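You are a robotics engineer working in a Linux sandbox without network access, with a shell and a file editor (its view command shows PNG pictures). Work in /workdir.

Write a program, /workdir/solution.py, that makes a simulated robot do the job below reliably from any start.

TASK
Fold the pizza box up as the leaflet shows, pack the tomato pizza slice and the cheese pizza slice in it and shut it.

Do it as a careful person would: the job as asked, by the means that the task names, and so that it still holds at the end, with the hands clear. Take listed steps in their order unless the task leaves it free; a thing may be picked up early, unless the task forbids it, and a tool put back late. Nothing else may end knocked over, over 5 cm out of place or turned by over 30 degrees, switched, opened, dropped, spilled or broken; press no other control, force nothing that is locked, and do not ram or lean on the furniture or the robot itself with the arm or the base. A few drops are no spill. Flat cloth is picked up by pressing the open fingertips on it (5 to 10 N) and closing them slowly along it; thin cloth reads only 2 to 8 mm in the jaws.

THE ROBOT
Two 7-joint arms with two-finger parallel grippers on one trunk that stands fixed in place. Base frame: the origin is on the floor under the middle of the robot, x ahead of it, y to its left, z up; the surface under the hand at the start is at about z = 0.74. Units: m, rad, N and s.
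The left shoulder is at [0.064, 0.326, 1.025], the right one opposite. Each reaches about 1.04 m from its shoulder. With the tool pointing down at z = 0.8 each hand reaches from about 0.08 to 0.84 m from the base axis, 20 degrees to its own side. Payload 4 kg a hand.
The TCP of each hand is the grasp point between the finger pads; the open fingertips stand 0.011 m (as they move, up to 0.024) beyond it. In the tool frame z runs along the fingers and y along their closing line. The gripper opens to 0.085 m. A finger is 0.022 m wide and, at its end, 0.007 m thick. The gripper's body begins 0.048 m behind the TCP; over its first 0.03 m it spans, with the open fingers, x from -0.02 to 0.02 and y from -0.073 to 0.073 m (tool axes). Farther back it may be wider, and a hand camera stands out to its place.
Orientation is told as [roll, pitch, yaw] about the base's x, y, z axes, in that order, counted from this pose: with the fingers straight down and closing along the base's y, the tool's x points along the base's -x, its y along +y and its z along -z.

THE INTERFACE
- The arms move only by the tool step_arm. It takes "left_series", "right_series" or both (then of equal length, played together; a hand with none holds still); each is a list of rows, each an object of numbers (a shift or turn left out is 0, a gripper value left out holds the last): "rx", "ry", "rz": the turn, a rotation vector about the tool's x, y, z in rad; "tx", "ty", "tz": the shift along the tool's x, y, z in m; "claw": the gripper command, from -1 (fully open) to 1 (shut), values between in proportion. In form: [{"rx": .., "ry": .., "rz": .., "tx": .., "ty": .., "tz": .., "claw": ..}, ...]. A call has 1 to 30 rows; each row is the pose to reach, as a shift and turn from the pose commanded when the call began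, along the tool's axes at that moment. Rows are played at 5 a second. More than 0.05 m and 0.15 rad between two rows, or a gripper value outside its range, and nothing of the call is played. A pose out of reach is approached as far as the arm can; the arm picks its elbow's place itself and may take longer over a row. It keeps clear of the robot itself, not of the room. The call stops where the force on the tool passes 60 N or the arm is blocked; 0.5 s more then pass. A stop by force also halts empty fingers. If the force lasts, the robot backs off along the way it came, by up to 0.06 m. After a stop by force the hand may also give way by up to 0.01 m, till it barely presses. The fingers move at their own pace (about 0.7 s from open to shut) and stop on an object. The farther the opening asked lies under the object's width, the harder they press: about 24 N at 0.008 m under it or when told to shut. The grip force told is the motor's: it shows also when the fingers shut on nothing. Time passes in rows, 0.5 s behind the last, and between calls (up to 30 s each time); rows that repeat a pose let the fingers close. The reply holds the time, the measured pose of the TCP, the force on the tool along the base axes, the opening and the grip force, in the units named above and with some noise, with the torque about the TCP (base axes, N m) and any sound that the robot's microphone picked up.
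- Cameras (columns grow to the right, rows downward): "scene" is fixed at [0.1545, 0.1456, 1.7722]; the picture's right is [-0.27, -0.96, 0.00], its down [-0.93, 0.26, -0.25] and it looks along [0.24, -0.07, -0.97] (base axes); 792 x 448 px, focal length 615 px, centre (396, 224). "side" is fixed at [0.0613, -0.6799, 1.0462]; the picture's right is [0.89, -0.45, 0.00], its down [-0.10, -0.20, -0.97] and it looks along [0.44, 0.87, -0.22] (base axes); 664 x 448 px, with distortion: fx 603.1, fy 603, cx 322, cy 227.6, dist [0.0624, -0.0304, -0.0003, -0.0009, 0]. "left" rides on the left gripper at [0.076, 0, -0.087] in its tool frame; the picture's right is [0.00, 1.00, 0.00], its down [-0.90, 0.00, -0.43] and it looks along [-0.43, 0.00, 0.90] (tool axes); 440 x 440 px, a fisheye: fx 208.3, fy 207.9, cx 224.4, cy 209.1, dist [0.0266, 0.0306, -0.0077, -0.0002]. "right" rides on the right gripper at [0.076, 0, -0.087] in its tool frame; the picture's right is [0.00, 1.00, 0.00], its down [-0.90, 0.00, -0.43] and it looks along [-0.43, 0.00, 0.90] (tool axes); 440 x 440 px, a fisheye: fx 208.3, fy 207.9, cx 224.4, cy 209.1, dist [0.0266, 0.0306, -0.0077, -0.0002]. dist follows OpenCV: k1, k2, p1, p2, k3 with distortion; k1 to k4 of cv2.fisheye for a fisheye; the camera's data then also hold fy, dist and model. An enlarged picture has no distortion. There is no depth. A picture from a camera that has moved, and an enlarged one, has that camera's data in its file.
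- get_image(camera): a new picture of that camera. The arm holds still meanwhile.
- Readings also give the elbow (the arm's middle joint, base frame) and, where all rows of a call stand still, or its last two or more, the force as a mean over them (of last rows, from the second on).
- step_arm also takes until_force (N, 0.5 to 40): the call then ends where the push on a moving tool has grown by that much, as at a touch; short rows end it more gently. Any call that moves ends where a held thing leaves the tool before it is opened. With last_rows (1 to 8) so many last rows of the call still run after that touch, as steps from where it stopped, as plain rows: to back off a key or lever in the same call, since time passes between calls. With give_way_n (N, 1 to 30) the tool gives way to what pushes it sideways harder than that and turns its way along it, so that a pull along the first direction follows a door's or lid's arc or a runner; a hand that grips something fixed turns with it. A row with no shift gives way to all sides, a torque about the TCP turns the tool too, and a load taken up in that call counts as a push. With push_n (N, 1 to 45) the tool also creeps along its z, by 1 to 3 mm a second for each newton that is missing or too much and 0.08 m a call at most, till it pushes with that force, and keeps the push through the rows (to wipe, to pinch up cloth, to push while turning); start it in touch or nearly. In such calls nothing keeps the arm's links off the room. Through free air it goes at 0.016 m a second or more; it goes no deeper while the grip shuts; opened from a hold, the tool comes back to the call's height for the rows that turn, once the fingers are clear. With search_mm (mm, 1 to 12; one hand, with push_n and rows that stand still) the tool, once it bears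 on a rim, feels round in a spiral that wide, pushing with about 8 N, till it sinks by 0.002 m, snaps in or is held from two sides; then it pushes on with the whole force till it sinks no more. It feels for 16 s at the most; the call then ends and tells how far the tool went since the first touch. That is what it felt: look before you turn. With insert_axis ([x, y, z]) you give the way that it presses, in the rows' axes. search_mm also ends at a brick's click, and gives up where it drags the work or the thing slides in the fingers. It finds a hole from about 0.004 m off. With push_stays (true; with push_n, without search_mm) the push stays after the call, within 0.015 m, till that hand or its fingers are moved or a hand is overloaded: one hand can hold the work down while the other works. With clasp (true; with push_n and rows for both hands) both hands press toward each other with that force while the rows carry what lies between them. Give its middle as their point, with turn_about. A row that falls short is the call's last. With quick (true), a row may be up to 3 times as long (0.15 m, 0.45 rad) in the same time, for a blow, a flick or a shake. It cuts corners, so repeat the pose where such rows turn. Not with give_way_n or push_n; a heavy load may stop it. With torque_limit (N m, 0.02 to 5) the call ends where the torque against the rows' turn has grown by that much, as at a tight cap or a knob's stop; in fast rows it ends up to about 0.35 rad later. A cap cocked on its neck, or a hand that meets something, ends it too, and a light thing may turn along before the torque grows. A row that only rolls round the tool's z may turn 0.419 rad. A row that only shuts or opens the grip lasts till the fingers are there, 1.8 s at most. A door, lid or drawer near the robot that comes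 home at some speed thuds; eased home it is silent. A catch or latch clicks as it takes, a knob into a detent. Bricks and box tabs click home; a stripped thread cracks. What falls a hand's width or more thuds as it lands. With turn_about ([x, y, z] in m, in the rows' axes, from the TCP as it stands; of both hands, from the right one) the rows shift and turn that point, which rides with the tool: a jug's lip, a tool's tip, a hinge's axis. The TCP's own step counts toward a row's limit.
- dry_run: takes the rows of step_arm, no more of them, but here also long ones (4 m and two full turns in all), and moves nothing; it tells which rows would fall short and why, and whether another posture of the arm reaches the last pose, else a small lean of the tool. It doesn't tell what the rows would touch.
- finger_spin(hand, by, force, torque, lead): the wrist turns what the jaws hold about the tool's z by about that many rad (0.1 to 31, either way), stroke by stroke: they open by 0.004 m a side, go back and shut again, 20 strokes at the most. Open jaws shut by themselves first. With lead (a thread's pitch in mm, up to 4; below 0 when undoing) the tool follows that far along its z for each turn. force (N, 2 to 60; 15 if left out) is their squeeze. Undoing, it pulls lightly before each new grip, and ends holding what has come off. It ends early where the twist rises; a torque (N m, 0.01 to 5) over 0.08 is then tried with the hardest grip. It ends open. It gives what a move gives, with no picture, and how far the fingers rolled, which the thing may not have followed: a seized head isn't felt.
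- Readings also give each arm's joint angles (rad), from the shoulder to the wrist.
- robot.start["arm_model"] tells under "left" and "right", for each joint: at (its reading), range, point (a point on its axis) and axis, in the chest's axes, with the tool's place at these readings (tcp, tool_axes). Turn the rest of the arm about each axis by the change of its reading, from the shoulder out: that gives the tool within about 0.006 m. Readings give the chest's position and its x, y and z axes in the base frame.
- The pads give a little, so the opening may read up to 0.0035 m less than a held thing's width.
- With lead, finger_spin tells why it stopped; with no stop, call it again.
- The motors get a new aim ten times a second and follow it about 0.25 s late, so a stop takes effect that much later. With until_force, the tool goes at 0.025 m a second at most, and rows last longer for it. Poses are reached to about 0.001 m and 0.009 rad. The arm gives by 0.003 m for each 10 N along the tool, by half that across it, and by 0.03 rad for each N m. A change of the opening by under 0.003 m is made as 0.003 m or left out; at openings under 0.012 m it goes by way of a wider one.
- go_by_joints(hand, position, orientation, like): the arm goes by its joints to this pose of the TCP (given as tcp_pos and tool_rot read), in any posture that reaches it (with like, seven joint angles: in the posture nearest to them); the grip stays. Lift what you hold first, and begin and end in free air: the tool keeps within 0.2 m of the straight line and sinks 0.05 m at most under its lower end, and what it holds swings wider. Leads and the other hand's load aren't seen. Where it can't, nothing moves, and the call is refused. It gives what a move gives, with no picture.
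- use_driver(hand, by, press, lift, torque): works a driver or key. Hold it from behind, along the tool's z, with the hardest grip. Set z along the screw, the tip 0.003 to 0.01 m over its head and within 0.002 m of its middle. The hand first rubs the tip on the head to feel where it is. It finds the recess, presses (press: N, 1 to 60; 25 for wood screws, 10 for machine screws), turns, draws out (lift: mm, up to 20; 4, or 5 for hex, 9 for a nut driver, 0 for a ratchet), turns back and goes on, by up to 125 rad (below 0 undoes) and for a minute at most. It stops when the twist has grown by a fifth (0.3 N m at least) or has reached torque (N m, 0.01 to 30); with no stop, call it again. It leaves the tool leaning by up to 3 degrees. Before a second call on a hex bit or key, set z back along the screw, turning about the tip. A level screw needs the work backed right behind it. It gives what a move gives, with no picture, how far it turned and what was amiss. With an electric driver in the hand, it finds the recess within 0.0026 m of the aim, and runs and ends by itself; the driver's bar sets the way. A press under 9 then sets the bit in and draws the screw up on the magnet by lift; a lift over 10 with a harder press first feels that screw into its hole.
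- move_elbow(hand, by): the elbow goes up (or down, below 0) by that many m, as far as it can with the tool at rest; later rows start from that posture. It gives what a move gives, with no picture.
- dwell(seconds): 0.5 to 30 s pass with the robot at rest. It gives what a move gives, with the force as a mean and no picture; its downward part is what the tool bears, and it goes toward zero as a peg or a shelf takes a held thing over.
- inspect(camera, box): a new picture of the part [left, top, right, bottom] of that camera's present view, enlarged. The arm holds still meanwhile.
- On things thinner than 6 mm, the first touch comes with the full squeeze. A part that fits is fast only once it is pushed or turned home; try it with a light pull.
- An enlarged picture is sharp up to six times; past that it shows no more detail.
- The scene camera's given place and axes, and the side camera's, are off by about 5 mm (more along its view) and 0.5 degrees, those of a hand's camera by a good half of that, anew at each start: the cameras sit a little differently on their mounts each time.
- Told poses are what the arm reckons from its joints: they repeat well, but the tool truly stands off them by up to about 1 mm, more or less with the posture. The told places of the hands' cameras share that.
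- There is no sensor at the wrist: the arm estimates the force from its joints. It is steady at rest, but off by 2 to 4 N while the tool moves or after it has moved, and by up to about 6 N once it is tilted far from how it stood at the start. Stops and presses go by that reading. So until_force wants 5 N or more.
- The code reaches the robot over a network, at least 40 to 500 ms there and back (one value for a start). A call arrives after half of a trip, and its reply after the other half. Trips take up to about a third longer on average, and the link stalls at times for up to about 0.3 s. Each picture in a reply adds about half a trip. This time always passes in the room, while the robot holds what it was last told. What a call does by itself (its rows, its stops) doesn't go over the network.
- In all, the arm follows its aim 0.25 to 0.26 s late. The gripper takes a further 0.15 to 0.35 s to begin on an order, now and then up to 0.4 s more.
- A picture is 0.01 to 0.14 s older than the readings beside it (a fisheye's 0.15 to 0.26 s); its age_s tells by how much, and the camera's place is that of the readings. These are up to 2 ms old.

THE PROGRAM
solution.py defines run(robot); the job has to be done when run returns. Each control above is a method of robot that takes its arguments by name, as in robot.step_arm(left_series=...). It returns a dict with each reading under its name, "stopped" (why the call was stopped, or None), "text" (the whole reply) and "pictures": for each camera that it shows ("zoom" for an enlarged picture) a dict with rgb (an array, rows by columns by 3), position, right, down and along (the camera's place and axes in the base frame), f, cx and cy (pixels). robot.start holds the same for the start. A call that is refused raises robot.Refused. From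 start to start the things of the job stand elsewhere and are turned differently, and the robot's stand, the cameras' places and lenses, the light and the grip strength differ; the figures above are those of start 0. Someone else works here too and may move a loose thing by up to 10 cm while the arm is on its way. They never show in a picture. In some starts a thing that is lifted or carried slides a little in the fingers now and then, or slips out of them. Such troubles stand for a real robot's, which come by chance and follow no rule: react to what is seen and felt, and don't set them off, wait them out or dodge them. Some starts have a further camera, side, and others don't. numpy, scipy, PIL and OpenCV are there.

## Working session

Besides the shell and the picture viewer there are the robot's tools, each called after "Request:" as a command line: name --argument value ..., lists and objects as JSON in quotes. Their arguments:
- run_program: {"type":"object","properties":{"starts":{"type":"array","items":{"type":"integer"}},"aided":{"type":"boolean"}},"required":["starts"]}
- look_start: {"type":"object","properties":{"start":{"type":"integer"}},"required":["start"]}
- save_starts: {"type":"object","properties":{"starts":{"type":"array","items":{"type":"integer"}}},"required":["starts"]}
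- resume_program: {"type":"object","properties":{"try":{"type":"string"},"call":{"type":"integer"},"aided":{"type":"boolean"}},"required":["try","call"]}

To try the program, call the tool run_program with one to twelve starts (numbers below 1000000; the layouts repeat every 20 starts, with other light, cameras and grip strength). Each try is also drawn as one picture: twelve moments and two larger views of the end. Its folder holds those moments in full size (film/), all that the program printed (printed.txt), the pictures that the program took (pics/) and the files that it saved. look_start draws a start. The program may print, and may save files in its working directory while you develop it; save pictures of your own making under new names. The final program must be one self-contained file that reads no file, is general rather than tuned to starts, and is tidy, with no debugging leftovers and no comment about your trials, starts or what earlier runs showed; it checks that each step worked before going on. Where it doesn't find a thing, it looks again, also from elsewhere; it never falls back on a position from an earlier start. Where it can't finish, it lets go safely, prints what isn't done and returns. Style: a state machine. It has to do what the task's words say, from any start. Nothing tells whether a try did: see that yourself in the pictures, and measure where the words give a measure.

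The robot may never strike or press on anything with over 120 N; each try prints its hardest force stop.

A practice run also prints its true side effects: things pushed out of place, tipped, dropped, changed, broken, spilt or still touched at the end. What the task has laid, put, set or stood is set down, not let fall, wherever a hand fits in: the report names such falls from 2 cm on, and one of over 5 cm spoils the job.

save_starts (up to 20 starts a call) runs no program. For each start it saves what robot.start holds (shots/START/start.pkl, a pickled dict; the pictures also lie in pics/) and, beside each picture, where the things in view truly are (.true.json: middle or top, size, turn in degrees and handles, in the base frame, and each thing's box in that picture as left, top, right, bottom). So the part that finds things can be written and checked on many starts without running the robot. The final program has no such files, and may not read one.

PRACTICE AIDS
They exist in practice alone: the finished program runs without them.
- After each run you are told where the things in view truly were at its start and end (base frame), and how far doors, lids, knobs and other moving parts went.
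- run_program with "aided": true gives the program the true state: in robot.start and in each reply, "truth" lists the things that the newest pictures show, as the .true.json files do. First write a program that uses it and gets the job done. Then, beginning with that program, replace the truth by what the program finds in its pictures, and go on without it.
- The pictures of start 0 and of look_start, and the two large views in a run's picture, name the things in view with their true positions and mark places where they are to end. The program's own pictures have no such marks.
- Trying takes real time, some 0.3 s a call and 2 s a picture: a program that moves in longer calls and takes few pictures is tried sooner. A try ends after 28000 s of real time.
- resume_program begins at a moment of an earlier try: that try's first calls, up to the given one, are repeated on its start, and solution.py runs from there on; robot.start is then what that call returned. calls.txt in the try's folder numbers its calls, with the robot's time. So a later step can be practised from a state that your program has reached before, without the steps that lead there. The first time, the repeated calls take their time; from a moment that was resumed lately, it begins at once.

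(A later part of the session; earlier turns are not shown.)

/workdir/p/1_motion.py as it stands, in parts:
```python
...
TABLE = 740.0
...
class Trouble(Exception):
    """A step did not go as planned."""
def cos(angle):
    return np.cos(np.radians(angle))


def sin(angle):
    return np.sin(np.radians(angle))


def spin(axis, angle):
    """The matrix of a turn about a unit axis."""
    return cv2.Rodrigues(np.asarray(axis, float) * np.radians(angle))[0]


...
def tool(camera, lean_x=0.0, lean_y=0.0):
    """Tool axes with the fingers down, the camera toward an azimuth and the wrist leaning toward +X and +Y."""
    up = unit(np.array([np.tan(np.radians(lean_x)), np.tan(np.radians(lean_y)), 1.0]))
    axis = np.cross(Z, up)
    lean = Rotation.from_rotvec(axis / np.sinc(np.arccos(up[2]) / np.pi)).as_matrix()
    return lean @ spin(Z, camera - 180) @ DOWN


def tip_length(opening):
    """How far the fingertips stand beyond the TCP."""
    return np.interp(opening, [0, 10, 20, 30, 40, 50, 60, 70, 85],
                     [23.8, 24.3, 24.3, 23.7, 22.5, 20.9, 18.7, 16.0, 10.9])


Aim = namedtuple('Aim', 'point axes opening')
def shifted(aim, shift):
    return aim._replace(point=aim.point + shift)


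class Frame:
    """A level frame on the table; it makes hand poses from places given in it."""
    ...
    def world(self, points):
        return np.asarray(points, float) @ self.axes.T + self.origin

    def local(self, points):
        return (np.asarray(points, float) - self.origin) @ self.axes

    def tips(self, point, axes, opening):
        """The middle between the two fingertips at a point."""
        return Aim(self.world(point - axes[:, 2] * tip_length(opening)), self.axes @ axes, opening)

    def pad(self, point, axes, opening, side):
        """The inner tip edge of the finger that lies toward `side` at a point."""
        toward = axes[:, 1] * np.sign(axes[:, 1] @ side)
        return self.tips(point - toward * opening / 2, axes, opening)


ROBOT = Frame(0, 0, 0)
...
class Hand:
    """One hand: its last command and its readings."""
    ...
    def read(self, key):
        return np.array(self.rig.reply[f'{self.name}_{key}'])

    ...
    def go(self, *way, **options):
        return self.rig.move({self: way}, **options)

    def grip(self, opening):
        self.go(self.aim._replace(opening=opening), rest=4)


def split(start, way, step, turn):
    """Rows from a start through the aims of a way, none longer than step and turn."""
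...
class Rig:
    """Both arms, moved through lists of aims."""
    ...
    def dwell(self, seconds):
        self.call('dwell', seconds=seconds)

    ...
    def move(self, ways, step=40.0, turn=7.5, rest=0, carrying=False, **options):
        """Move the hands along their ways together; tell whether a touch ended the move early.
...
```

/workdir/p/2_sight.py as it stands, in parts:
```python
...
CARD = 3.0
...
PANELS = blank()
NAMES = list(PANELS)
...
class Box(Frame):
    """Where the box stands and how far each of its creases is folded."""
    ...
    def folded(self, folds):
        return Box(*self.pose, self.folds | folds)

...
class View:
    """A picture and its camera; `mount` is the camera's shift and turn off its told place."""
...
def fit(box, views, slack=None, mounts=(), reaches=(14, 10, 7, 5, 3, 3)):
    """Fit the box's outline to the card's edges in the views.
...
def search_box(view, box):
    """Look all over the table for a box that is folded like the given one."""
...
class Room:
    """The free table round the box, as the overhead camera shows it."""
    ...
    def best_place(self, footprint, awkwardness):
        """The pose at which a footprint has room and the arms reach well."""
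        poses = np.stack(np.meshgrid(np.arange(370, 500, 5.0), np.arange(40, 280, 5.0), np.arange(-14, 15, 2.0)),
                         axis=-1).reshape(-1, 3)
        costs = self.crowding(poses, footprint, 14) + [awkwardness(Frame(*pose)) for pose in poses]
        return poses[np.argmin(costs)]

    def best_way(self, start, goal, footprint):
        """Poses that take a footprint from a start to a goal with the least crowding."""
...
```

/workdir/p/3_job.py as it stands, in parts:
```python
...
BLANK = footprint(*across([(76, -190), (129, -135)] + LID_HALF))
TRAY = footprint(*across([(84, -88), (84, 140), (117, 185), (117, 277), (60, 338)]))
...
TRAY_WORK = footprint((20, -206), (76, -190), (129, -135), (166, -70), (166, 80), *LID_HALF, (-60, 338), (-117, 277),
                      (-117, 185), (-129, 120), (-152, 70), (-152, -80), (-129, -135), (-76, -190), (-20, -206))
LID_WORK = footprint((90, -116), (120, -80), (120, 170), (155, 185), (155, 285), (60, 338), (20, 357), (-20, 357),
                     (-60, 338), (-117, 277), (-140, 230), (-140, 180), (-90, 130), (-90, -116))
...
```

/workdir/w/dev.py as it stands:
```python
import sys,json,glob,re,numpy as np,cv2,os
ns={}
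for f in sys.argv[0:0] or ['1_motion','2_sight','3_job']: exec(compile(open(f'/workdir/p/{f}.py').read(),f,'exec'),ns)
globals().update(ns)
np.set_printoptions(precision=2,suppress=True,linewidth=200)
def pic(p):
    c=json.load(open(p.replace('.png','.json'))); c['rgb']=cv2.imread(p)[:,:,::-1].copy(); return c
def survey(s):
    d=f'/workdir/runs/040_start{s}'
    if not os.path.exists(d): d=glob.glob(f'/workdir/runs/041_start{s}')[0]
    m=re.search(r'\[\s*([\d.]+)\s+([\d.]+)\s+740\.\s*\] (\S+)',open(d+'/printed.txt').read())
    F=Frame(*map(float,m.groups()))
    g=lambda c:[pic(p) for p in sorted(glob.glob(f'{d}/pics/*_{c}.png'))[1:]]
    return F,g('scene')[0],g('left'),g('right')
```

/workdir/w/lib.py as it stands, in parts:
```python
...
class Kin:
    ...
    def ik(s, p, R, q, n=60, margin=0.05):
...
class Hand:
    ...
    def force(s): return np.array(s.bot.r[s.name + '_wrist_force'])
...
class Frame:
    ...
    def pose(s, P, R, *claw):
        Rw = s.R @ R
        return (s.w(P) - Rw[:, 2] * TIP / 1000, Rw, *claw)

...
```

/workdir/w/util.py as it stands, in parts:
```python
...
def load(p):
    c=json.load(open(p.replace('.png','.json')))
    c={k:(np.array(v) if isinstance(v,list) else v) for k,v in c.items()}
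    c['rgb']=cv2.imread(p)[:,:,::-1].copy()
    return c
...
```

View /workdir/w/a.png

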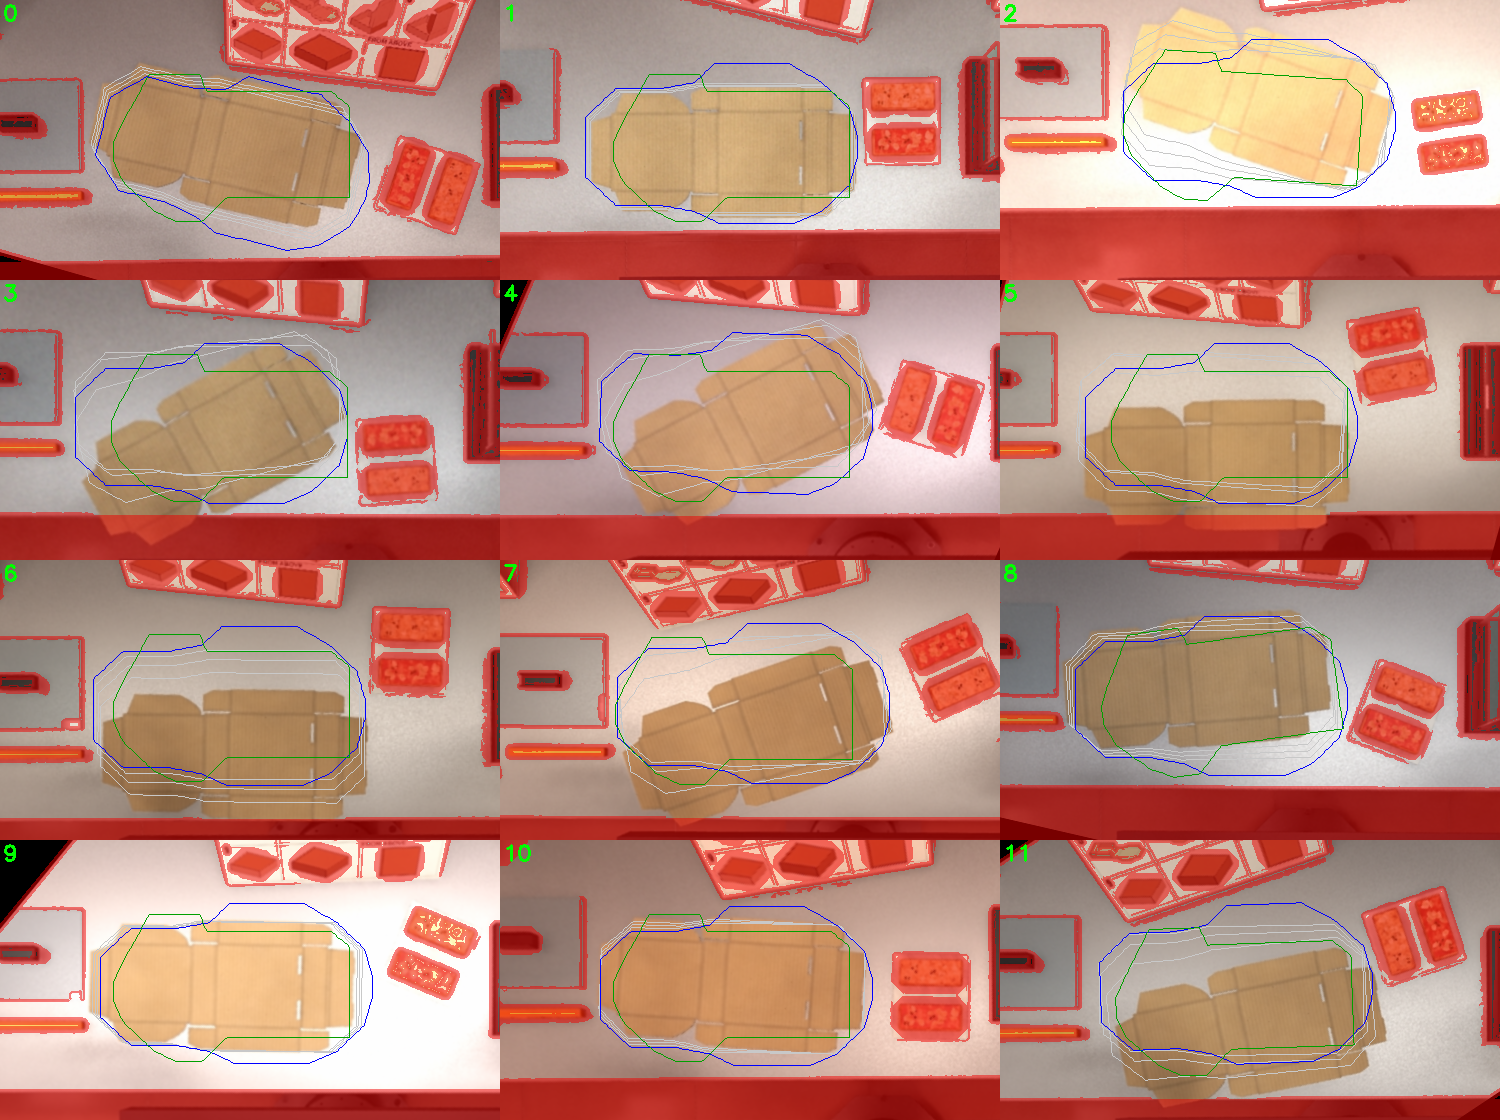

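```bash
cd /workdir; cat >> p/3_job.py <<'E'


LEFT_UP, RIGHT_UP = tool(90), tool(-90)
BALL = 9.5


class Job:
    """The robot, what it knows of the box, and the things it can do to it."""

    def __init__(self, robot):
        self.rig = Rig(robot)
        self.left, self.right = self.rig.hands
        self.mounts = {camera: np.zeros(9) for camera in ('left', 'right', 'scene')}
        self.box = Box(420, 150, 0)
        self.room = None

    # ------------------------------------------------------------ looking

    def view(self, camera):
        return View(self.rig.robot.get_image(camera=camera)['pictures'][camera], self.mounts[camera])

    def rise(self, height):
        """Both hands go straight up till their fingertips are at least so high."""
        self.rig.move({hand: [shifted(hand.aim, Z * max(TABLE + height + 24 - hand.aim.point[2], 0))]
                       for hand in self.rig.hands})

    def park(self):
        """Swing both arms out of the overhead camera's view, with the hand cameras facing outward."""
        self.rise(320)
        self.rig.swing(self.left, ROBOT.tips((340, 560, 320), LEFT_UP, 85), (-1.65, 0.65, -1.55, 1.75, -2.5, -1.4, 1.55))
        self.rig.swing(self.right, ROBOT.tips((380, -400, 320), RIGHT_UP, 85), (-1.2, 0.55, -1.55, 1.75, -2.6, -1.4, 1.1))

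    def survey(self):
        """Find the box and the free table round it with the overhead camera."""
        self.park()
        view = self.view('scene')
        self.box, share = fit(search_box(view, self.box), [view], reaches=(8, 5, 3, 3))
        self.room = Room(view, self.box)

    def hover(self):
        """Both hands go to where their cameras see all of the box."""
        frame = Frame(max(self.box.pose[0], 410), self.box.pose[1], np.clip(self.box.yaw, -14, 14))
        self.rig.move({self.left: [frame.tips((0, 100, 200), LEFT_UP, 85)],
                       self.right: [frame.tips((0, -100, 200), RIGHT_UP, 85)]}, rest=1)

    def look(self):
        self.hover()
        views = [self.view('left'), self.view('right')]
        self.box, share = fit(self.box, views)

    def calibrate(self):
        """Learn how the cameras sit on their mounts from views of the flat blank with the hands turned."""
        frame = Frame(max(self.box.pose[0], 410), self.box.pose[1], 0)
        views = []
        for left, right in (((0, 260, 90), (0, 0, -90)), ((60, 130, 180), (-60, -130, 0)), ((0, 30, 90), (0, -170, -90)),
                            ((-30, 130, 0), (60, -130, 180)), ((0, 100, 90), (0, -100, -90))):
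            self.rig.move({hand: [frame.tips((x, y, 200), tool(camera), 85)]
                           for hand, (x, y, camera) in ((self.left, left), (self.right, right))}, rest=1)
            views += [self.view('left'), self.view('right')]
        self.box, share = fit(self.box, views, mounts=[self.mounts['left'], self.mounts['right']])

    # ------------------------------------------------------------ holding and moving the box

    def press(self, hand, aim, force):
        """Lower fingertips that stand just over their aim till they press on it with about that force."""
        free = hand.read('wrist_force')[2]
        trial = force / 3
        hand.go(shifted(aim, -Z * trial), step=5, rest=2)
        felt = abs(hand.read('wrist_force')[2] - free)
        hand.go(shifted(aim, -Z * trial * np.clip(force / max(felt, 1), 1, 2)), step=5)

    def hold(self, hand, x, y, axes, opening=0, force=30):
        """Press the base panel down on the table."""
        hand.go(self.box.tips((x, y, 75), axes, opening))
        if hand.go(self.box.tips((x, y, 10), axes, opening), until_force=12):
            raise Trouble('something is in the way of the holding hand')
        self.press(hand, self.box.tips((x, y, CARD), axes, opening), force)

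    def drag_blank(self):
        """Slide the flat blank to where there is room to fold it."""
        way = self.room.best_way(self.box.pose, self.room.best_place(TRAY_WORK, tray_awkwardness), BLANK)
        hand, box = self.left, self.box
        self.rig.move({self.right: [box.tips((20, -190, 200), RIGHT_UP, 85)], hand: [box.tips((25, 20, 200), LEFT_UP, 70)]})
        self.hold(hand, 25, 20, LEFT_UP, 70, force=14)
        point, axes = box.local(hand.aim.point), box.axes.T @ hand.aim.axes
        frames = [Frame(*pose) for pose in way]
        hand.go(*[Aim(frame.world(point), frame.axes @ axes, 70) for frame in frames], step=6, turn=2, rest=2)
        slip = hand.give * (1, 1, 0)
        hand.go(shifted(hand.aim, slip + Z * 15), shifted(hand.aim, slip + Z * 80), step=10)
        self.box = Box(*way[-1])

    # ------------------------------------------------------------ folding

    def fold_up(self, hand, camera, name, lift_at, push_at, angle, lean_y=0):
        """Fold a flat panel by the inner face of one finger: lift its edge off the table, then push it over.

        `lift_at` and `push_at` are places along the crease; the panel is pushed to `angle` and then springs back.
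        """
        panel = PANELS[name]
        out, along = panel.outward, np.abs(np.cross(panel.outward, Z))
        width = max(np.array(panel.outline) @ out[:2]) - panel.hinge

        def finger(place, reach, z, lean=0):
            axes = tool(camera, 6 * out[0], 6 * out[1] + lean)
            return self.box.pad(along * place + out * (panel.hinge + reach) + Z * z, axes, 50, out)

        def arc(turn):
            radius = width - 8 - min(turn, 90) / 30
            return finger(push_at, radius * cos(turn) + 1.5 * sin(turn),
                          radius * sin(turn) + (3 if turn > 120 else 1.5), lean_y)

        hand.go(finger(lift_at, width + 6, 75))
        if self.box.folds[name] < 10:
            self.lift_edge(hand, lambda reach, z: finger(lift_at, reach, z), width, out)
        hand.go(finger(lift_at, width + 6, 26), finger(push_at, width + 6, 13, lean_y))
        hand.go(finger(push_at, width + 5, 2, lean_y), finger(push_at, width - 8, 2, lean_y), step=5)
        hand.go(*map(arc, np.linspace(7, angle, 28)), rest=2)
        self.rig.dwell(12)
        hand.go(*map(arc, np.linspace(angle, min(85, angle - 40), 6)[1:]), finger(push_at, 12, 75, lean_y))

    def lift_edge(self, hand, finger, width, out, *onward):
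        """Wedge a finger against the edge of a flat panel and lever it up; a raised panel pushes the finger back."""
        for _ in range(3):
            hand.go(finger(width + 6, 8))
            hand.go(finger(width + 5, -1.8), finger(width - 14.5, -1.8), step=4)
            hand.go(*[finger((width - 13.5) * cos(turn), (width - 3) * sin(turn) - 2) for turn in range(4, 39, 4)],
                    *onward, rest=2)
            pushed_back = hand.give @ self.box.axes @ out
            hand.go(finger(width + 6, 31))
            if pushed_back > 3:
                return
        raise Trouble('the edge of a panel did not come off the table')

    def fold_side(self, side, angle=165):
        sign = 1 if side == 'far' else -1
        hand, holder = self.rig.hands[::sign]
        self.rig.move({hand: [self.box.tips((sign * 110, sign * 100, 130), tool(sign * 90), 50)],
                       holder: [self.box.tips((sign * -40, sign * -50, 130), tool(sign * -90), 0)]})
        self.hold(holder, sign * -40, sign * -50, tool(sign * -90))
        self.fold_up(hand, sign * 90, f'{side} side', sign * -50, sign * 60, angle)
        self.rise(130)
        self.box = self.box.folded({f'{side} side': 90})

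    def fold_ears(self, end, sides=('near', 'far')):
        sign = 1 if end == 'back' else -1
        hand, holder = self.rig.hands[::sign]
        self.rig.move({hand: [self.box.tips((0, sign * 120, 130), tool(sign * 90), 55)],
                       holder: [self.box.tips((0, sign * -59, 130), tool(sign * -90), 60)]})
        self.hold(holder, 0, sign * -59, tool(sign * -90), 60, force=22)
        for side in sides:
            self.fold_ear(hand, 1 if side == 'far' else -1, sign)
            self.box = self.box.folded({f'{side} {end} ear': 87})
        self.rise(130)

    def fold_ear(self, hand, sign_x, sign_y, pinch=28):
        """Sweep an ear round its corner, then pinch it toward its side wall so that it stays there."""
        def finger(inward, beyond, z, opening, lean=0):
            point = (sign_x * (81.5 - inward), sign_y * (94.2 + beyond), z)
            return self.box.pad(point, tool(sign_y * 90, lean * sign_x), opening, sign_x * X)

        hand.go(finger(-32, 25, 75, 55, 4))
        hand.go(finger(-32, 25, 8, 55, 4), step=20)
        hand.go(*[finger(*place, 8, 45, 4) for place in ((-10, 25), (25, 25), (38, 15), (42, -2))], step=8, rest=1)
        hand.go(finger(42, 38, 8, 45, 4), finger(42, 38, 68, 45, 4), finger(-10, 45, 68, 45), finger(-10, 45, 15, 45),
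                step=20)
        hand.go(finger(-10, -8, 15, 45), finger(-1, -9, 15, 40), finger(-1, -36, 15, 40), step=8)
        hand.go(*[finger(-1, -36, 15, opening) for opening in np.linspace(40, pinch, 4)], rest=4)
        self.rig.dwell(8)
        hand.go(finger(-1, -36, 15, 40), rest=2)
        hand.go(finger(-1, -9, 15, 40), finger(-6, 12, 15, 44), finger(-6, 12, 75, 44), step=12)

    def raise_front(self):
        """Stand the front wall up and roll its top and the inner wall over the ears."""
        left, right, box = self.left, self.right, self.box
        self.rig.move({right: [box.tips((0, -160, 130), tool(180), 50)], left: [box.tips((0, 68, 130), tool(0, 0, 12), 0)]})
        self.hold(left, 0, 68, tool(0, 0, 12), force=32)

        def outer(reach, z):
            return box.pad((0, -86.5 - reach, z), tool(180, 0, -6), 50, -Y)

        def inner(y, z, opening=50):
            return box.pad((-30, y, z), tool(180, -8), opening, Y)

        right.go(outer(106, 75))
        self.lift_edge(right, lambda reach, z: outer(52 + reach, z), 48.5, -Y, outer(77, 28), outer(74, 31))
        right.go(outer(106, 12), outer(105, 1), outer(93, 1), step=5)
        right.go(*[outer(90 * cos(turn), 90 * sin(turn) - 12) for turn in np.linspace(12, 58, 16)],
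                 *[outer(79 * cos(turn), 79 * sin(turn) + 1.5) for turn in np.linspace(58, 104, 16)])
        right.go(inner(-130, 115), inner(-180, 115), inner(-180, 72), step=20)
        right.go(inner(-135, 78), inner(-100, 88), inner(-72, 88), inner(-57, 76), inner(-51, 62), inner(-50, 48),
                 inner(-52, 36, 42), step=6)
        for place in ((-56, 24, 33), (-62, 15, 26), (-70, 13, 18)):
            right.go(inner(*place), step=4, rest=1)

    def lock_front(self):
        """Pinch the inner wall against the front wall while the other hand presses its tabs down into their slots."""
        left, right, box = self.left, self.right, self.box

        def pinch(y, opening, z=13):
            right.go(box.tips((-30, y, z), tool(180, -8), opening), rest=4)

        def top(y, z):
            return box.tips((55, y, z), tool(0, 15), 0)

        pinch(-83.2, 0)
        pinch(-81.7, 12.5)
        left.go(shifted(left.aim, Z * 20), shifted(left.aim, Z * 115), top(-40, 100), top(-81, 80))
        left.go(top(-81, 56), step=10)
        left.go(top(-79, 48), top(-77, 42), top(-76, 36), step=3, rest=1)
        pinch(-83.2, 0)
        left.go(top(-76, 30), step=3, rest=1)
        left.go(top(-80, 100), step=10)
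        pinch(-83.2, 30)
        pinch(-83.2, 30, 90)
        right.go(box.tips((-100, -150, 130), tool(180), 30))

    def press_front(self):
        """Press the top of the front wall down till the tabs click home."""
        def top(y, z):
            return self.box.tips((0, y, z), tool(0), 0)

        self.left.go(top(-82, 100), top(-82, 80))
        self.left.go(top(-82, 56), step=10)
        self.left.go(top(-81, 48), top(-80, 43), top(-80, 33), step=3, rest=2)
        self.left.go(top(-82, 100), step=10)
        self.box = self.box.folded({'front wall': 90, 'wall top': 90, 'inner wall': 90})

    def fold_front(self):
        self.raise_front()
        self.lock_front()
        self.press_front()
        self.left.go(self.box.tips((30, 100, 160), tool(0), 0))

    def fold_back(self, angle=85):
        """Take the tray by its front wall, slide it to where the lid has room and tip it over its back crease."""
        hand, grasp, crease = self.left, np.array([40, -83.2, 18]), 86.5 * Y

        def tipped(frame, turn, opening=0, lift=0):
            tilt = spin(X, -turn)
            return frame.tips(crease + tilt @ (grasp - crease) + Z * lift, tilt @ tool(0), opening)

        way = self.room.best_way(self.box.pose, self.room.best_place(LID_WORK, lid_awkwardness), TRAY)
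        self.rig.move({self.right: [ROBOT.tips((380, -200, 220), RIGHT_UP, 85)], hand: [tipped(self.box, 0, 35, 180)]})
        hand.go(tipped(self.box, 0, 35, 55))
        if hand.go(tipped(self.box, 0, 35), until_force=12):
            raise Trouble('the fingers missed the front wall')
        hand.grip(0)
        hand.go(*[tipped(Frame(*pose), 0) for pose in way], step=15, turn=3)
        self.box = box = Box(*way[-1], self.box.folds)
        hand.go(*[tipped(box, turn) for turn in np.linspace(5, angle, 15)], rest=3)
        self.rig.dwell(10)
        hand.go(*[tipped(box, turn) for turn in np.linspace(angle, 0, 15)[1:]], rest=1)
        hand.grip(35)
        hand.go(tipped(box, 0, 35, 80), box.tips((40, 60, 200), tool(45), 35))
        self.box = box.folded({'back wall': 30})

    def hold_lid(self, hand, x, y, axes):
        """Press the sprung lid flat on the table; gives the way by which to let it up again."""
        def on_lid(turn):
            return self.box.tips((x, 86.5 + (y - 86.5) * cos(turn), CARD + (y - 86.5) * sin(turn)), axes, 0)

        way = [on_lid(turn) for turn in np.linspace(55, 3, 14)]
        hand.go(shifted(way[0], Z * (hand.aim.point[2] - way[0].point[2])), *way)
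        self.press(hand, on_lid(0), 30)
        return [on_lid(0), *way[::-1]]

    def fold_lid_panel(self, name):
        """Fold a wing or the flap while the other hand holds the lid down."""
        left, right, box = self.left, self.right, self.box
        hand, holder, wait, spot, stroke = {
            'far wing': (left, right, (140, 260, 90), (-50, 205, tool(-90, 0, -15)), (90, name, 205, 264, 168)),
            'near wing': (right, left, (-130, 60, -90), (32, 235, tool(90, 0, 18)), (-90, name, 208, 200, 168, -14)),
            'flap': (left, right, (0, 345, 0), (0, 170, tool(-90, 0, -15)), (0, name, 0, 0, 112)),
        }[name]
        aside = box.tips((*wait[:2], 220), tool(wait[2]), 50)
        hand.go(shifted(hand.aim, Z * 20), aside)
        way_up = self.hold_lid(holder, *spot)
        self.fold_up(hand, *stroke)
        hand.go(shifted(hand.aim, Z * 50), aside)
        holder.go(*way_up)
        self.rise(200)
        self.box = box.folded({name: 60 if name == 'flap' else 95})
        if holder is right:
            right.go(box.tips((0, -100, 200), RIGHT_UP, 85))
E
cat > p/d_dev.py <<'E'


# ================================================================ development overlay
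import time as _time
np.set_printoptions(precision=1, suppress=True, linewidth=200)
TRUE = {'far side': 'right side', 'near side': 'left side', 'far front ear': 'right front ear', 'near front ear': 'left front ear',
        'far back ear': 'right back ear', 'near back ear': 'left back ear', 'far wing': 'right lid wing', 'near wing': 'left lid wing', 'flap': 'lid flap'}
SHORT = dict(zip(NAMES[1:], 'fw top in bw lid flap fS fFE fBE fW nS nFE nBE nW'.split()))
T = {}
def show(folds): return ' '.join(f'{SHORT[n]}={v:.0f}' for n, v in folds.items() if abs(v) > 0.6)
def truth_box(old):
    if 'pizza box' not in T: return old
    c = np.array(T['pizza box']['centre']) * 1000; yaw = T['pizza box']['yaw']
    folds = {n: T['pizza box ' + TRUE.get(n, n)]['now'] for n in NAMES[1:] if 'pizza box ' + TRUE.get(n, n) in T}
    ax = [np.array(T[k]['axis']) for k in ('pizza box back wall',) if k in T]
    yaw = (yaw - old.yaw + 90) % 180 - 90 + old.yaw
    return Box(c[0], c[1], yaw, old.folds | folds)
PIC = [0]
def _view(self, camera):
    r = self.rig.robot.get_image(camera=camera)
    for e in r.get('truth', []): T[e['name']] = e
    if 'truth' in r:
        import json
        b = truth_box(self.box)
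        with open('views.jsonl', 'a') as f: f.write(json.dumps(dict(camera=camera, position=list(map(float, r['pictures'][camera]['position'])), tag=TAG[0], pose=b.pose.tolist(), folds=b.folds, truth=r['truth'], guess=[self.box.pose.tolist(), self.box.folds], mount=self.mounts[camera].tolist())) + '\n')
    return View(r['pictures'][camera], self.mounts[camera])
Job.view = _view
TAG = ['']
def tell(job, tag, cams=()):
    if cams: T.clear()
    for c in cams: job.view(c)
    b = truth_box(job.box)
    print(f'[{job.rig.reply["time"]:.0f}s] {tag}: true', b.pose, 'tilt', T.get('pizza box', {}).get('tilt'), 'est-true', job.box.pose - b.pose, show(b.folds), 'clicks', job.rig.clicks)
    return b
def hull(aim):
    w = aim.opening / 2; L = tip_length(aim.opening); k = 45 + 28 * aim.opening / 85
    return [((-11, -w - 12.5, L - 37), (11, w + 12.5, L)), ((-20, -k, -48), (20, k, L - 37)), ((-38, -38, -200), (38, 38, -48)), ((38, -20, -107), (96, 20, -70))]
def gap(a, b):
    best = 1e9
    for lo, hi in hull(a):
        g = np.stack(np.meshgrid(*[np.linspace(l, h, int((h - l) / 12) + 2) for l, h in zip(lo, hi)]), -1).reshape(-1, 3)
        p = (g @ a.axes.T + a.point - b.point) @ b.axes
        for lo2, hi2 in hull(b): best = min(best, np.linalg.norm(np.maximum(np.maximum(lo2 - p, p - hi2), 0), axis=1).min())
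    return best
_send = Rig.send
def send(self, rows, **options):
    stopped = _send(self, rows, **options)
    if stopped: print('   STOP', TAG[0], stopped[:150])
    return stopped
Rig.send = send
_press = Job.press
def press(self, hand, aim, force):
    f0 = hand.read('wrist_force'); _press(self, hand, aim, force)
    print('   press', hand.name, f'depth {(aim.point - hand.aim.point)[2]:.1f}', 'F', hand.read('wrist_force') - f0, 'give', hand.give)
Job.press = press
def step(job, tag, f, *a, **k):
    TAG[0] = tag; f(*a, **k); T.clear(); job.look(); job.box = tell(job, tag)
E
cat > p/t_a.py <<'E'

def run(robot):
    job = Job(robot)
    try:
        TAG[0] = 'survey'; job.survey(); tell(job, 'survey'); job.calibrate(); job.box = tell(job, 'calibrated')
        step(job, 'drag', job.drag_blank)
        for side in ('far', 'near'): step(job, side + ' side', job.fold_side, side)
        for end in ('front', 'back'): step(job, end + ' ears', job.fold_ears, end)
        step(job, 'front', job.fold_front)
        step(job, 'back', job.fold_back)
        for name in ('far wing', 'near wing', 'flap'): step(job, name, job.fold_lid_panel, name)
    except Trouble as e:
        print('TROUBLE', TAG[0], e, job.rig.reply['text'][:1500])
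E
cat > mk.sh <<'E'
#!/bin/bash
cd /workdir; cat p/1_motion.py p/2_sight.py p/3_job.py $(ls p/4_*.py 2>/dev/null) p/d_dev.py p/t_$1.py > solution.py && python3 -m py_compile solution.py
E
./mk.sh a
cat > w/fake.py <<'E'
# offline dry run of solution.py's motions: gripper-gripper clearance and reach
import sys,pickle
src=open('/workdir/solution.py').read(); exec(src)
from dev import survey
ns2={}; exec(open('/workdir/w/lib.py').read(),ns2)
S=pickle.load(open('/workdir/shots/1/start.pkl','rb'))
K={n:ns2['Kin'](S['arm_model'][n],np.array(S['chest position']),S['chest axes']) for n in('left','right')}
Q={}; worst={}
class R: start=S
def fsend(self,rows,**o):
    for i in range(len(next(iter(rows.values())))):
        for h,a in rows.items():
            h.aim=a[i]
            if h.name in Q and IK:
                Q[h.name],e=K[h.name].ik(a[i].point/1000,a[i].axes,Q[h.name],n=25,margin=.02)
                if e>.002: worst[TAG[0]+' IK '+h.name]=min(worst.get(TAG[0]+' IK '+h.name,(0,)),(-round(e*1000),job.box.local(a[i].point).round().tolist(),Q[h.name].round(2).tolist()))
        if np.linalg.norm(self.left.aim.point-self.right.aim.point)<300:
            g=gap(self.left.aim,self.right.aim)
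            worst[TAG[0]]=min(worst.get(TAG[0],(1e9,)),(round(g),job.box.local(self.left.aim.point).round().tolist(),job.box.local(self.right.aim.point).round().tolist()))
Rig.send=fsend; Rig.call=lambda *a,**k:None
def swing(self,h,aim,like): h.aim=aim; Q[h.name]=np.array(like)
Rig.swing=swing
Hand.give=property(lambda s:np.zeros(3))
def lift(self,hand,finger,width,out,*on):
    try: _lift(self,hand,finger,width,out,*on)
    except Trouble: pass
_lift=Job.lift_edge; Job.lift_edge=lift; Job.press=_press
IK=len(sys.argv)>2
for s in eval(sys.argv[1]):
    F,sc,Ls,Rs=survey(s); job=Job(R); worst.clear(); Q.clear()
    job.view=lambda c:View(sc,np.zeros(9))
    TAG[0]='survey'; job.survey(); b=job.box; job.calibrate(); job.box=b
    def st(tag,f,*a): TAG[0]=tag; f(*a); job.hover()
    st('drag',job.drag_blank)
    for side in ('far', 'near'): st(side + ' side', job.fold_side, side)
    for end in ('front', 'back'): st(end + ' ears', job.fold_ears, end)
    st('front', job.fold_front); st('back', job.fold_back)
    for name in ('far wing', 'near wing', 'flap'): st(name, job.fold_lid_panel, name)
    for k,v in worst.items():
        if not IK or 'IK' in k: print(s,k,v)
E
cd w; python3 fake.py [1]; python3 fake.py "[0,1,2,3,8]" ik
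```

```text
1 survey (94, [-18.0, 117.0, 211.0], [37.0, -118.0, 211.0])
1 drag (104, [6.0, 80.0, 181.0], [0.0, -100.0, 211.0])
1 far side (27, [87.0, -50.0, 48.0], [-40.0, -50.0, 7.0])
1 near side (27, [40.0, 50.0, 7.0], [-91.0, 50.0, 37.0])
1 front ears (41, [0.0, 59.0, 7.0], [-68.0, -58.0, 39.0])
1 back ears (41, [-68.0, 58.0, 39.0], [0.0, -59.0, 7.0])
1 front (24, [0.0, -82.0, 77.0], [-100.0, -150.0, 154.0])
1 back (124, [0.0, 100.0, 211.0], [0.0, -100.0, 211.0])
1 far wing (10, [27.0, 264.0, 32.0], [-50.0, 199.0, 6.0])
1 near wing (0, [0.0, 100.0, 211.0], [-130.0, 60.0, 241.0])
1 flap (21, [0.0, 266.0, 51.0], [0.0, 164.0, 6.0])
8 survey IK right (-83, [0.0, 0.0, 211.0], [0.98, 1.3, -0.81, 0.05, -2.3, -1.94, 0.71])
```

```bash
cd /workdir; python3 - <<'E'
s=open('p/3_job.py').read()
s=s.replace("""        hand.go(shifted(hand.aim, Z * 20), aside)
""","""        if holder is left:
            left.go(box.tips((32, 200, 210), LEFT_UP, 0))
        hand.go(aside)
""")
s=s.replace("frame = Frame(max(self.box.pose[0], 410), self.box.pose[1], 0)\n        views","frame = Frame(*np.clip(self.box.pose[:2], (410, 100), (440, 160)), 0)\n        views")
open('p/3_job.py','w').write(s)
E
./mk.sh a; cd w; python3 fake.py [1] | tail -3; python3 fake.py "[4,5,8,11]" ik
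```

```text
1 far wing (10, [27.0, 264.0, 32.0], [-50.0, 199.0, 6.0])
1 near wing (10, [32.0, 242.0, 6.0], [-80.0, 208.0, 22.0])
1 flap (21, [0.0, 266.0, 51.0], [0.0, 164.0, 6.0])
```

Request:
run_program --starts '[4]' --aided true

```text
start 4: the program ran to its end; ended at 572 s after 239 calls; force stops 0; side effects: none; picture: runs/041_start4/film.png
truly, at the start (base frame, m): pizza box middle [0.462, 0.139, 0.741], turned 27.0 degrees; tomato pizza slice middle [0.452, -0.198, 0.757], turned 72.0 degrees; pizza box inside top [0.461, 0.14, 0.743], turned 27.0 degrees; cheese pizza slice middle [0.478, -0.114, 0.757], turned 72.0 degrees; pizza box right back ear middle [0.506, 0.284, 0.741], turned to 0.0 degrees (shut 90.0, open 0.0); pizza box back wall middle [0.412, 0.237, 0.741], turned to -0.0 degrees (shut 90.0, open 0.0); pizza box right side middle [0.556, 0.186, 0.741], turned to 0.0 degrees (shut 90.0, open 0.0); clear pane middle [0.473, -0.3, 0.794], turned 0.0 degrees; pizza box right lid wing middle [0.448, 0.377, 0.741], turned to 0.0 degrees (shut 90.0, open 0.0); pizza box lid middle [0.364, 0.331, 0.741], turned to -0.0 degrees (shut 90.0, open 0.0); pizza box left back ear middle [0.318, 0.189, 0.741], turned to 0.0 degrees (shut 90.0, open 0.0); pizza board middle [0.465, -0.156, 0.744], turned -18.0 degrees; pizza box left side middle [0.368, 0.091, 0.741], turned to 0.0 degrees (shut 90.0, open 0.0); pizza box right front ear middle [0.607, 0.086, 0.741], turned to -0.0 degrees (shut 90.0, open 0.0); pizza box front wall middle [0.512, 0.04, 0.741], turned to -0.0 degrees (shut 90.0, open 0.0); leaflet middle [0.766, 0.185, 0.873], turned -95.0 degrees
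truly, at the end (base frame, m): pizza box middle [0.417, 0.116, 0.741], turned 0.0 degrees; tomato pizza slice middle [0.452, -0.198, 0.757], turned 72.0 degrees; pizza box inside top [0.417, 0.118, 0.743], turned 0.0 degrees; cheese pizza slice middle [0.478, -0.114, 0.757], turned 72.0 degrees; pizza box wall top middle [0.417, 0.033, 0.79], turned to 85.4 degrees (shut 90.0, open 0.0); pizza box right lid wing middle [0.491, 0.31, 0.823], turned to 96.0 degrees (shut 90.0, open 0.0); pizza box lid middle [0.416, 0.316, 0.805], turned to -0.9 degrees (shut 90.0, open 0.0); pizza box inner wall middle [0.417, 0.037, 0.766], turned to 93.8 degrees (shut 90.0, open 0.0); pizza box front wall middle [0.417, 0.03, 0.766], turned to 89.4 degrees (shut 90.0, open 0.0); pizza box lid flap middle [0.415, 0.386, 0.864], turned to 64.7 degrees (shut 90.0, open 0.0); pizza box left front ear middle [0.364, 0.033, 0.766], turned to 89.6 degrees (shut 90.0, open 0.0); pizza box right front ear middle [0.469, 0.033, 0.765], turned to 89.6 degrees (shut 90.0, open 0.0); pizza box left back ear middle [0.361, 0.201, 0.766], turned to 86.1 degrees (shut 90.0, open 0.0); pizza box right back ear middle [0.47, 0.201, 0.765], turned to 86.8 degrees (shut 90.0, open 0.0); pizza box back wall middle [0.416, 0.224, 0.754], turned to 30.0 degrees (shut 90.0, open 0.0); pizza box left lid wing middle [0.32, 0.317, 0.809], turned to 7.5 degrees (shut 90.0, open 0.0)
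truly, parts that move: pizza box right back ear turns from 90 (shut) to 0 (open) degrees: 0 at the start, -62 to 147.9 on the way, 86.8 at the end; pizza box back wall turns from 90 (shut) to 0 (open) degrees: -0 at the start, -1.6 to 83.8 on the way, 30 at the end; pizza box right side turns from 90 (shut) to 0 (open) degrees: 0 at the start, 0 to 155.7 on the way, 91.2 at the end; pizza box right lid wing turns from 90 (shut) to 0 (open) degrees: 0 at the start, 0 to 160.5 on the way, 96 at the end; pizza box lid turns from 90 (shut) to 0 (open) degrees: -0 at the start, -1.4 to 0.5 on the way, -0.9 at the end; pizza box left back ear turns from 90 (shut) to 0 (open) degrees: 0 at the start, -50.1 to 146.4 on the way, 86.1 at the end; pizza box left side turns from 90 (shut) to 0 (open) degrees: 0 at the start, 0 to 152.2 on the way, 89.1 at the end; pizza box right front ear turns from 90 (shut) to 0 (open) degrees: -0 at the start, -62.1 to 149.5 on the way, 89.6 at the end
 0.1]  clicks 0
[40s] calibrated: true [462. 139.  27.] tilt 0 est-true [ 0.4 -0.2  0.1]  clicks 0
   press left depth 7.6 F [-3.8  3.2 13.7] give [0.7 0.2 7. ]
   STOP drag stopped in row 7 (left hand): the held thing left the tool; the commanded pose is now the measured one
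   STOP drag stopped in row 3 (left hand): the held thing left the tool; the commanded pose is now the measured one
[62s] drag: true [447. 150.  23.] tilt 0 est-true [-5.7 -1.3 -4.9]  clicks 0
   press right depth 17.9 F [-5.8 -8.1 30.8] give [-0.1  0.4 17.8]
[109s] far side: true [447. 151.  23.] tilt 0 est-true [-0.4 -0.   0.4] fS=92 fFE=-33 fBE=-33 clicks 0
   press left depth 13.8 F [-4.4  2.7 29.1] give [ 0.6 -0.9 13.4]
[155s] near side: true [451. 152.  23.] tilt 0 est-true [-0.5  0.   0.6] fS=92 fFE=-33 fBE=-33 nS=90 nFE=-25 nBE=-25 clicks 0
   press left depth 11.9 F [-7.1  3.8 24.7] give [ 0.6  0.3 11.4]
   STOP front ears stopped in row 3 (left hand): the held thing left the tool; the commanded pose is now the measured one
[222s] front ears: true [451. 150.  23.] tilt 0 est-true [0.1 0.6 0.2] fS=91 fFE=88 fBE=-33 nS=90 nFE=85 nBE=-25 clicks 0
   press right depth 14.5 F [-2.3 -4.2 21.3] give [ 0.9  0.4 14.1]
   STOP back ears stopped in row 3 (right hand): the held thing left the tool; the commanded pose is now the measured one
[288s] back ears: true [451. 151.  24.] tilt 0 est-true [-0.6  0.1 -0.1] fS=91 fFE=88 fBE=87 nS=89 nFE=85 nBE=87 clicks 0
   press left depth 13.7 F [-6.1  3.5 33.2] give [-0.2 -0.3 13. ]
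[367s] front: true [452. 152.  24.] tilt 0 est-true [-0.3  0.1  0. ] fw=89 top=88 in=91 fS=91 fFE=90 fBE=87 nS=89 nFE=90 nBE=87 clicks 2
[407s] back: true [414. 115.  -0.] tilt 0 est-true [-0.1 -0.1 -0.2] fw=89 top=86 in=94 bw=34 lid=-1 fS=91 fFE=90 fBE=87 nS=89 nFE=90 nBE=86 clicks 2
   press right depth 17.3 F [ -5.7 -10.2  26.8] give [-0.1  0.4 20. ]
[461s] far wing: true [412. 116.  -0.] tilt 0 est-true [-0.4  1.7  0.6] fw=89 top=86 in=94 bw=30 lid=-1 fS=91 fFE=90 fBE=87 fW=96 nS=89 nFE=90 nBE=86 clicks 2
   press left depth 10.0 F [-5.   1.2 29.9] give [-0.7 -0.7 12.4]
[516s] near wing: true [416. 116.   0.] tilt 0 est-true [-0.1  1.4  0.5] fw=89 top=85 in=94 bw=30 lid=-1 fS=91 fFE=90 fBE=87 fW=96 nS=89 nFE=90 nBE=86 nW=8 clicks 2
   press right depth 18.3 F [-4.7 -9.  27.1] give [ 0.3  1.  20.8]
[572s] flap: true [417. 116.   0.] tilt 0 est-true [-0.8  1.1  0.4] fw=89 top=85 in=94 bw=30 lid=-1 flap=65 fS=91 fFE=90 fBE=87 fW=96 nS=89 nFE=90 nBE=86 nW=8 clicks 2
```

```bash
cd /workdir; sed -n 1,45p runs/041_start4/calls.txt | cut -c1-230; ls runs/041_start4 runs/041_start4/film
```

```text
1 1.7 s step_arm
2 12.0 s go_by_joints
3 22.4 s go_by_joints
4 22.4 s get_image
5 26.4 s step_arm
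6 26.4 s get_image
7 26.5 s get_image
8 29.7 s step_arm
9 29.8 s get_image
10 29.9 s get_image
11 33.0 s step_arm
12 33.1 s get_image
13 33.2 s get_image
14 36.6 s step_arm
15 36.6 s get_image
16 36.7 s get_image
17 40.1 s step_arm
18 40.1 s get_image
19 40.2 s get_image
20 42.9 s step_arm
21 44.2 s step_arm
22 47.6 s step_arm
23 50.2 s step_arm
24 51.0 s step_arm
25 53.3 s step_arm
26 57.9 s step_arm
27 58.8 s step_arm
28 60.8 s step_arm
29 62.5 s step_arm
30 62.6 s get_image
31 62.7 s get_image
32 64.5 s step_arm
33 65.4 s step_arm
34 68.6 s step_arm
35 70.3 s step_arm
36 71.3 s step_arm
37 73.4 s step_arm
38 74.4 s step_arm
39 76.5 s step_arm
40 79.3 s step_arm
41 80.0 s step_arm
42 82.2 s step_arm
43 83.9 s step_arm
44 90.7 s step_arm
45 103.2 s dwell
runs/041_start4:
calls.txt
film
film.png
pics
printed.txt
solution.py
views.jsonl

runs/041_start4/film:
00_0s.png
01_30s.png
02_58s.png
03_82s.png
04_115s.png
05_158s.png
06_187s.png
07_239s.png
08_300s.png
09_372s.png
10_471s.png
11_572s.png
```

View /workdir/runs/041_start4/film.png

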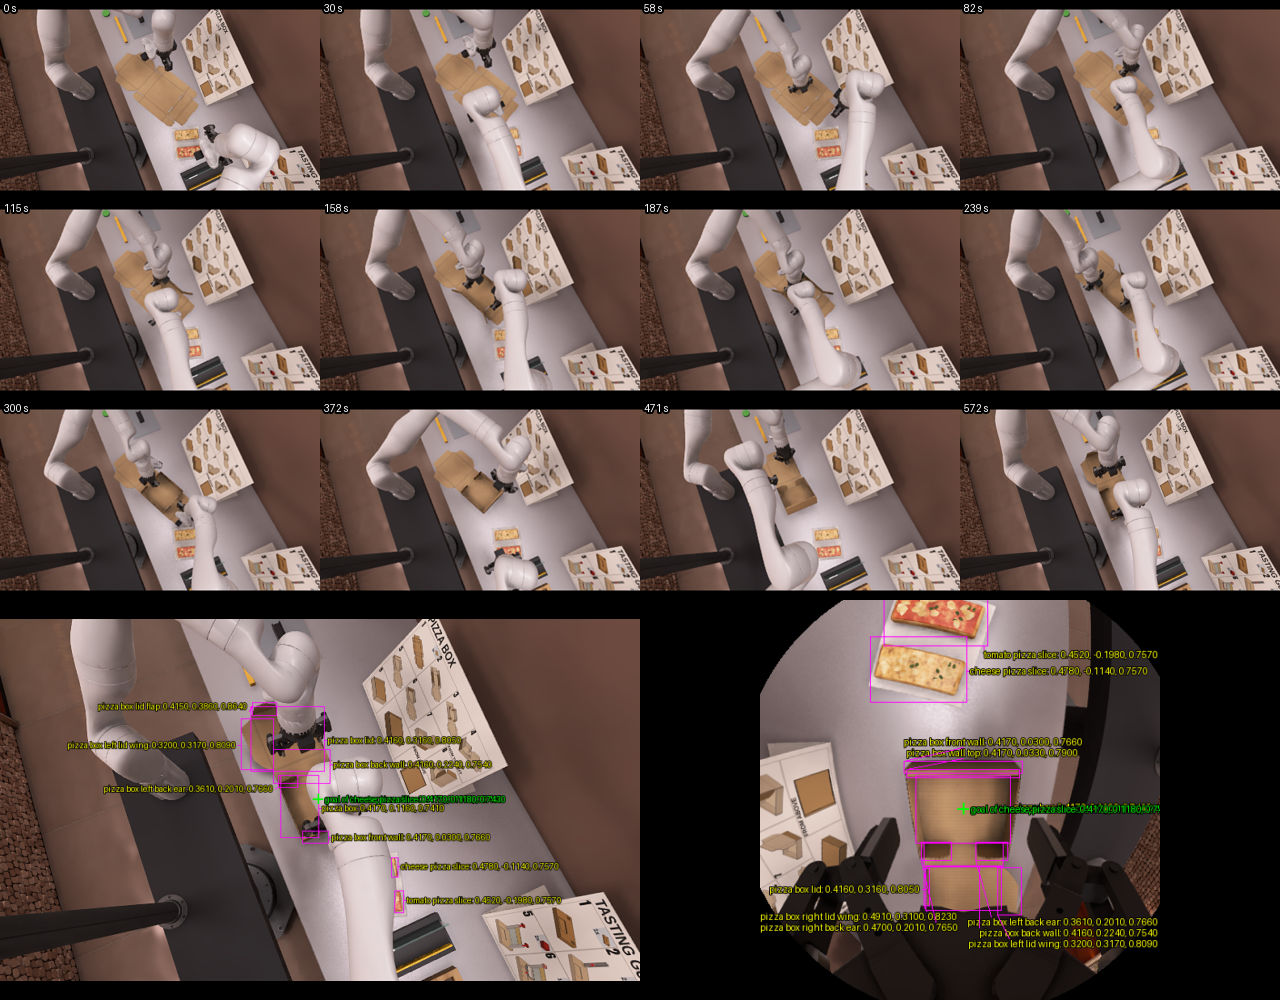

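```bash
cd /workdir; stat -c '%y %n' runs/041_start4/* runs/041_start4/pics/000_left.png | cut -c12-19,36-; for s in 0 1 2 5 11; do stat -c '%y %n' runs/040_start$s/{solution.py,printed.txt,pics/000_left.png,pics/017_right.png} | cut -c12-19,36-; done; stat -c '%y %n' runs/039*/printed.txt runs/038*/printed.txt runs/037*/printed.txt p/t_survey.py| cut -c12-19,36-; cat runs/041_start4/printed.txt | head -3
```

```text
00:00:00 runs/041_start4/calls.txt
03:22:08 runs/041_start4/film
00:00:00 runs/041_start4/film.png
03:21:32 runs/041_start4/pics
03:21:32 runs/041_start4/printed.txt
03:00:07 runs/041_start4/solution.py
03:21:32 runs/041_start4/views.jsonl
00:00:00 runs/041_start4/pics/000_left.png
02:40:24 runs/040_start0/solution.py
02:41:03 runs/040_start0/printed.txt
00:00:00 runs/040_start0/pics/000_left.png
00:00:00 runs/040_start0/pics/017_right.png
02:40:26 runs/040_start1/solution.py
02:40:55 runs/040_start1/printed.txt
00:00:00 runs/040_start1/pics/000_left.png
00:00:00 runs/040_start1/pics/017_right.png
02:38:50 runs/040_start2/solution.py
02:39:22 runs/040_start2/printed.txt
00:00:00 runs/040_start2/pics/000_left.png
00:00:00 runs/040_start2/pics/017_right.png
02:40:28 runs/040_start5/solution.py
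02:41:13 runs/040_start5/printed.txt
00:00:00 runs/040_start5/pics/000_left.png
00:00:00 runs/040_start5/pics/017_right.png
02:38:51 runs/040_start11/solution.py
02:39:26 runs/040_start11/printed.txt
00:00:00 runs/040_start11/pics/000_left.png
00:00:00 runs/040_start11/pics/017_right.png
02:33:16 runs/039_start1/printed.txt
02:26:36 runs/038_start1/printed.txt
02:09:29 runs/037_start1/printed.txt
02:37:01 p/t_survey.py
[22s] survey: true [462. 139.  27.] tilt 0 est-true [-5.2 -7.1  0.1]  clicks 0
[40s] calibrated: true [462. 139.  27.] tilt 0 est-true [ 0.4 -0.2  0.1]  clicks 0
   press left depth 7.6 F [-3.8  3.2 13.7] give [0.7 0.2 7. ]
```

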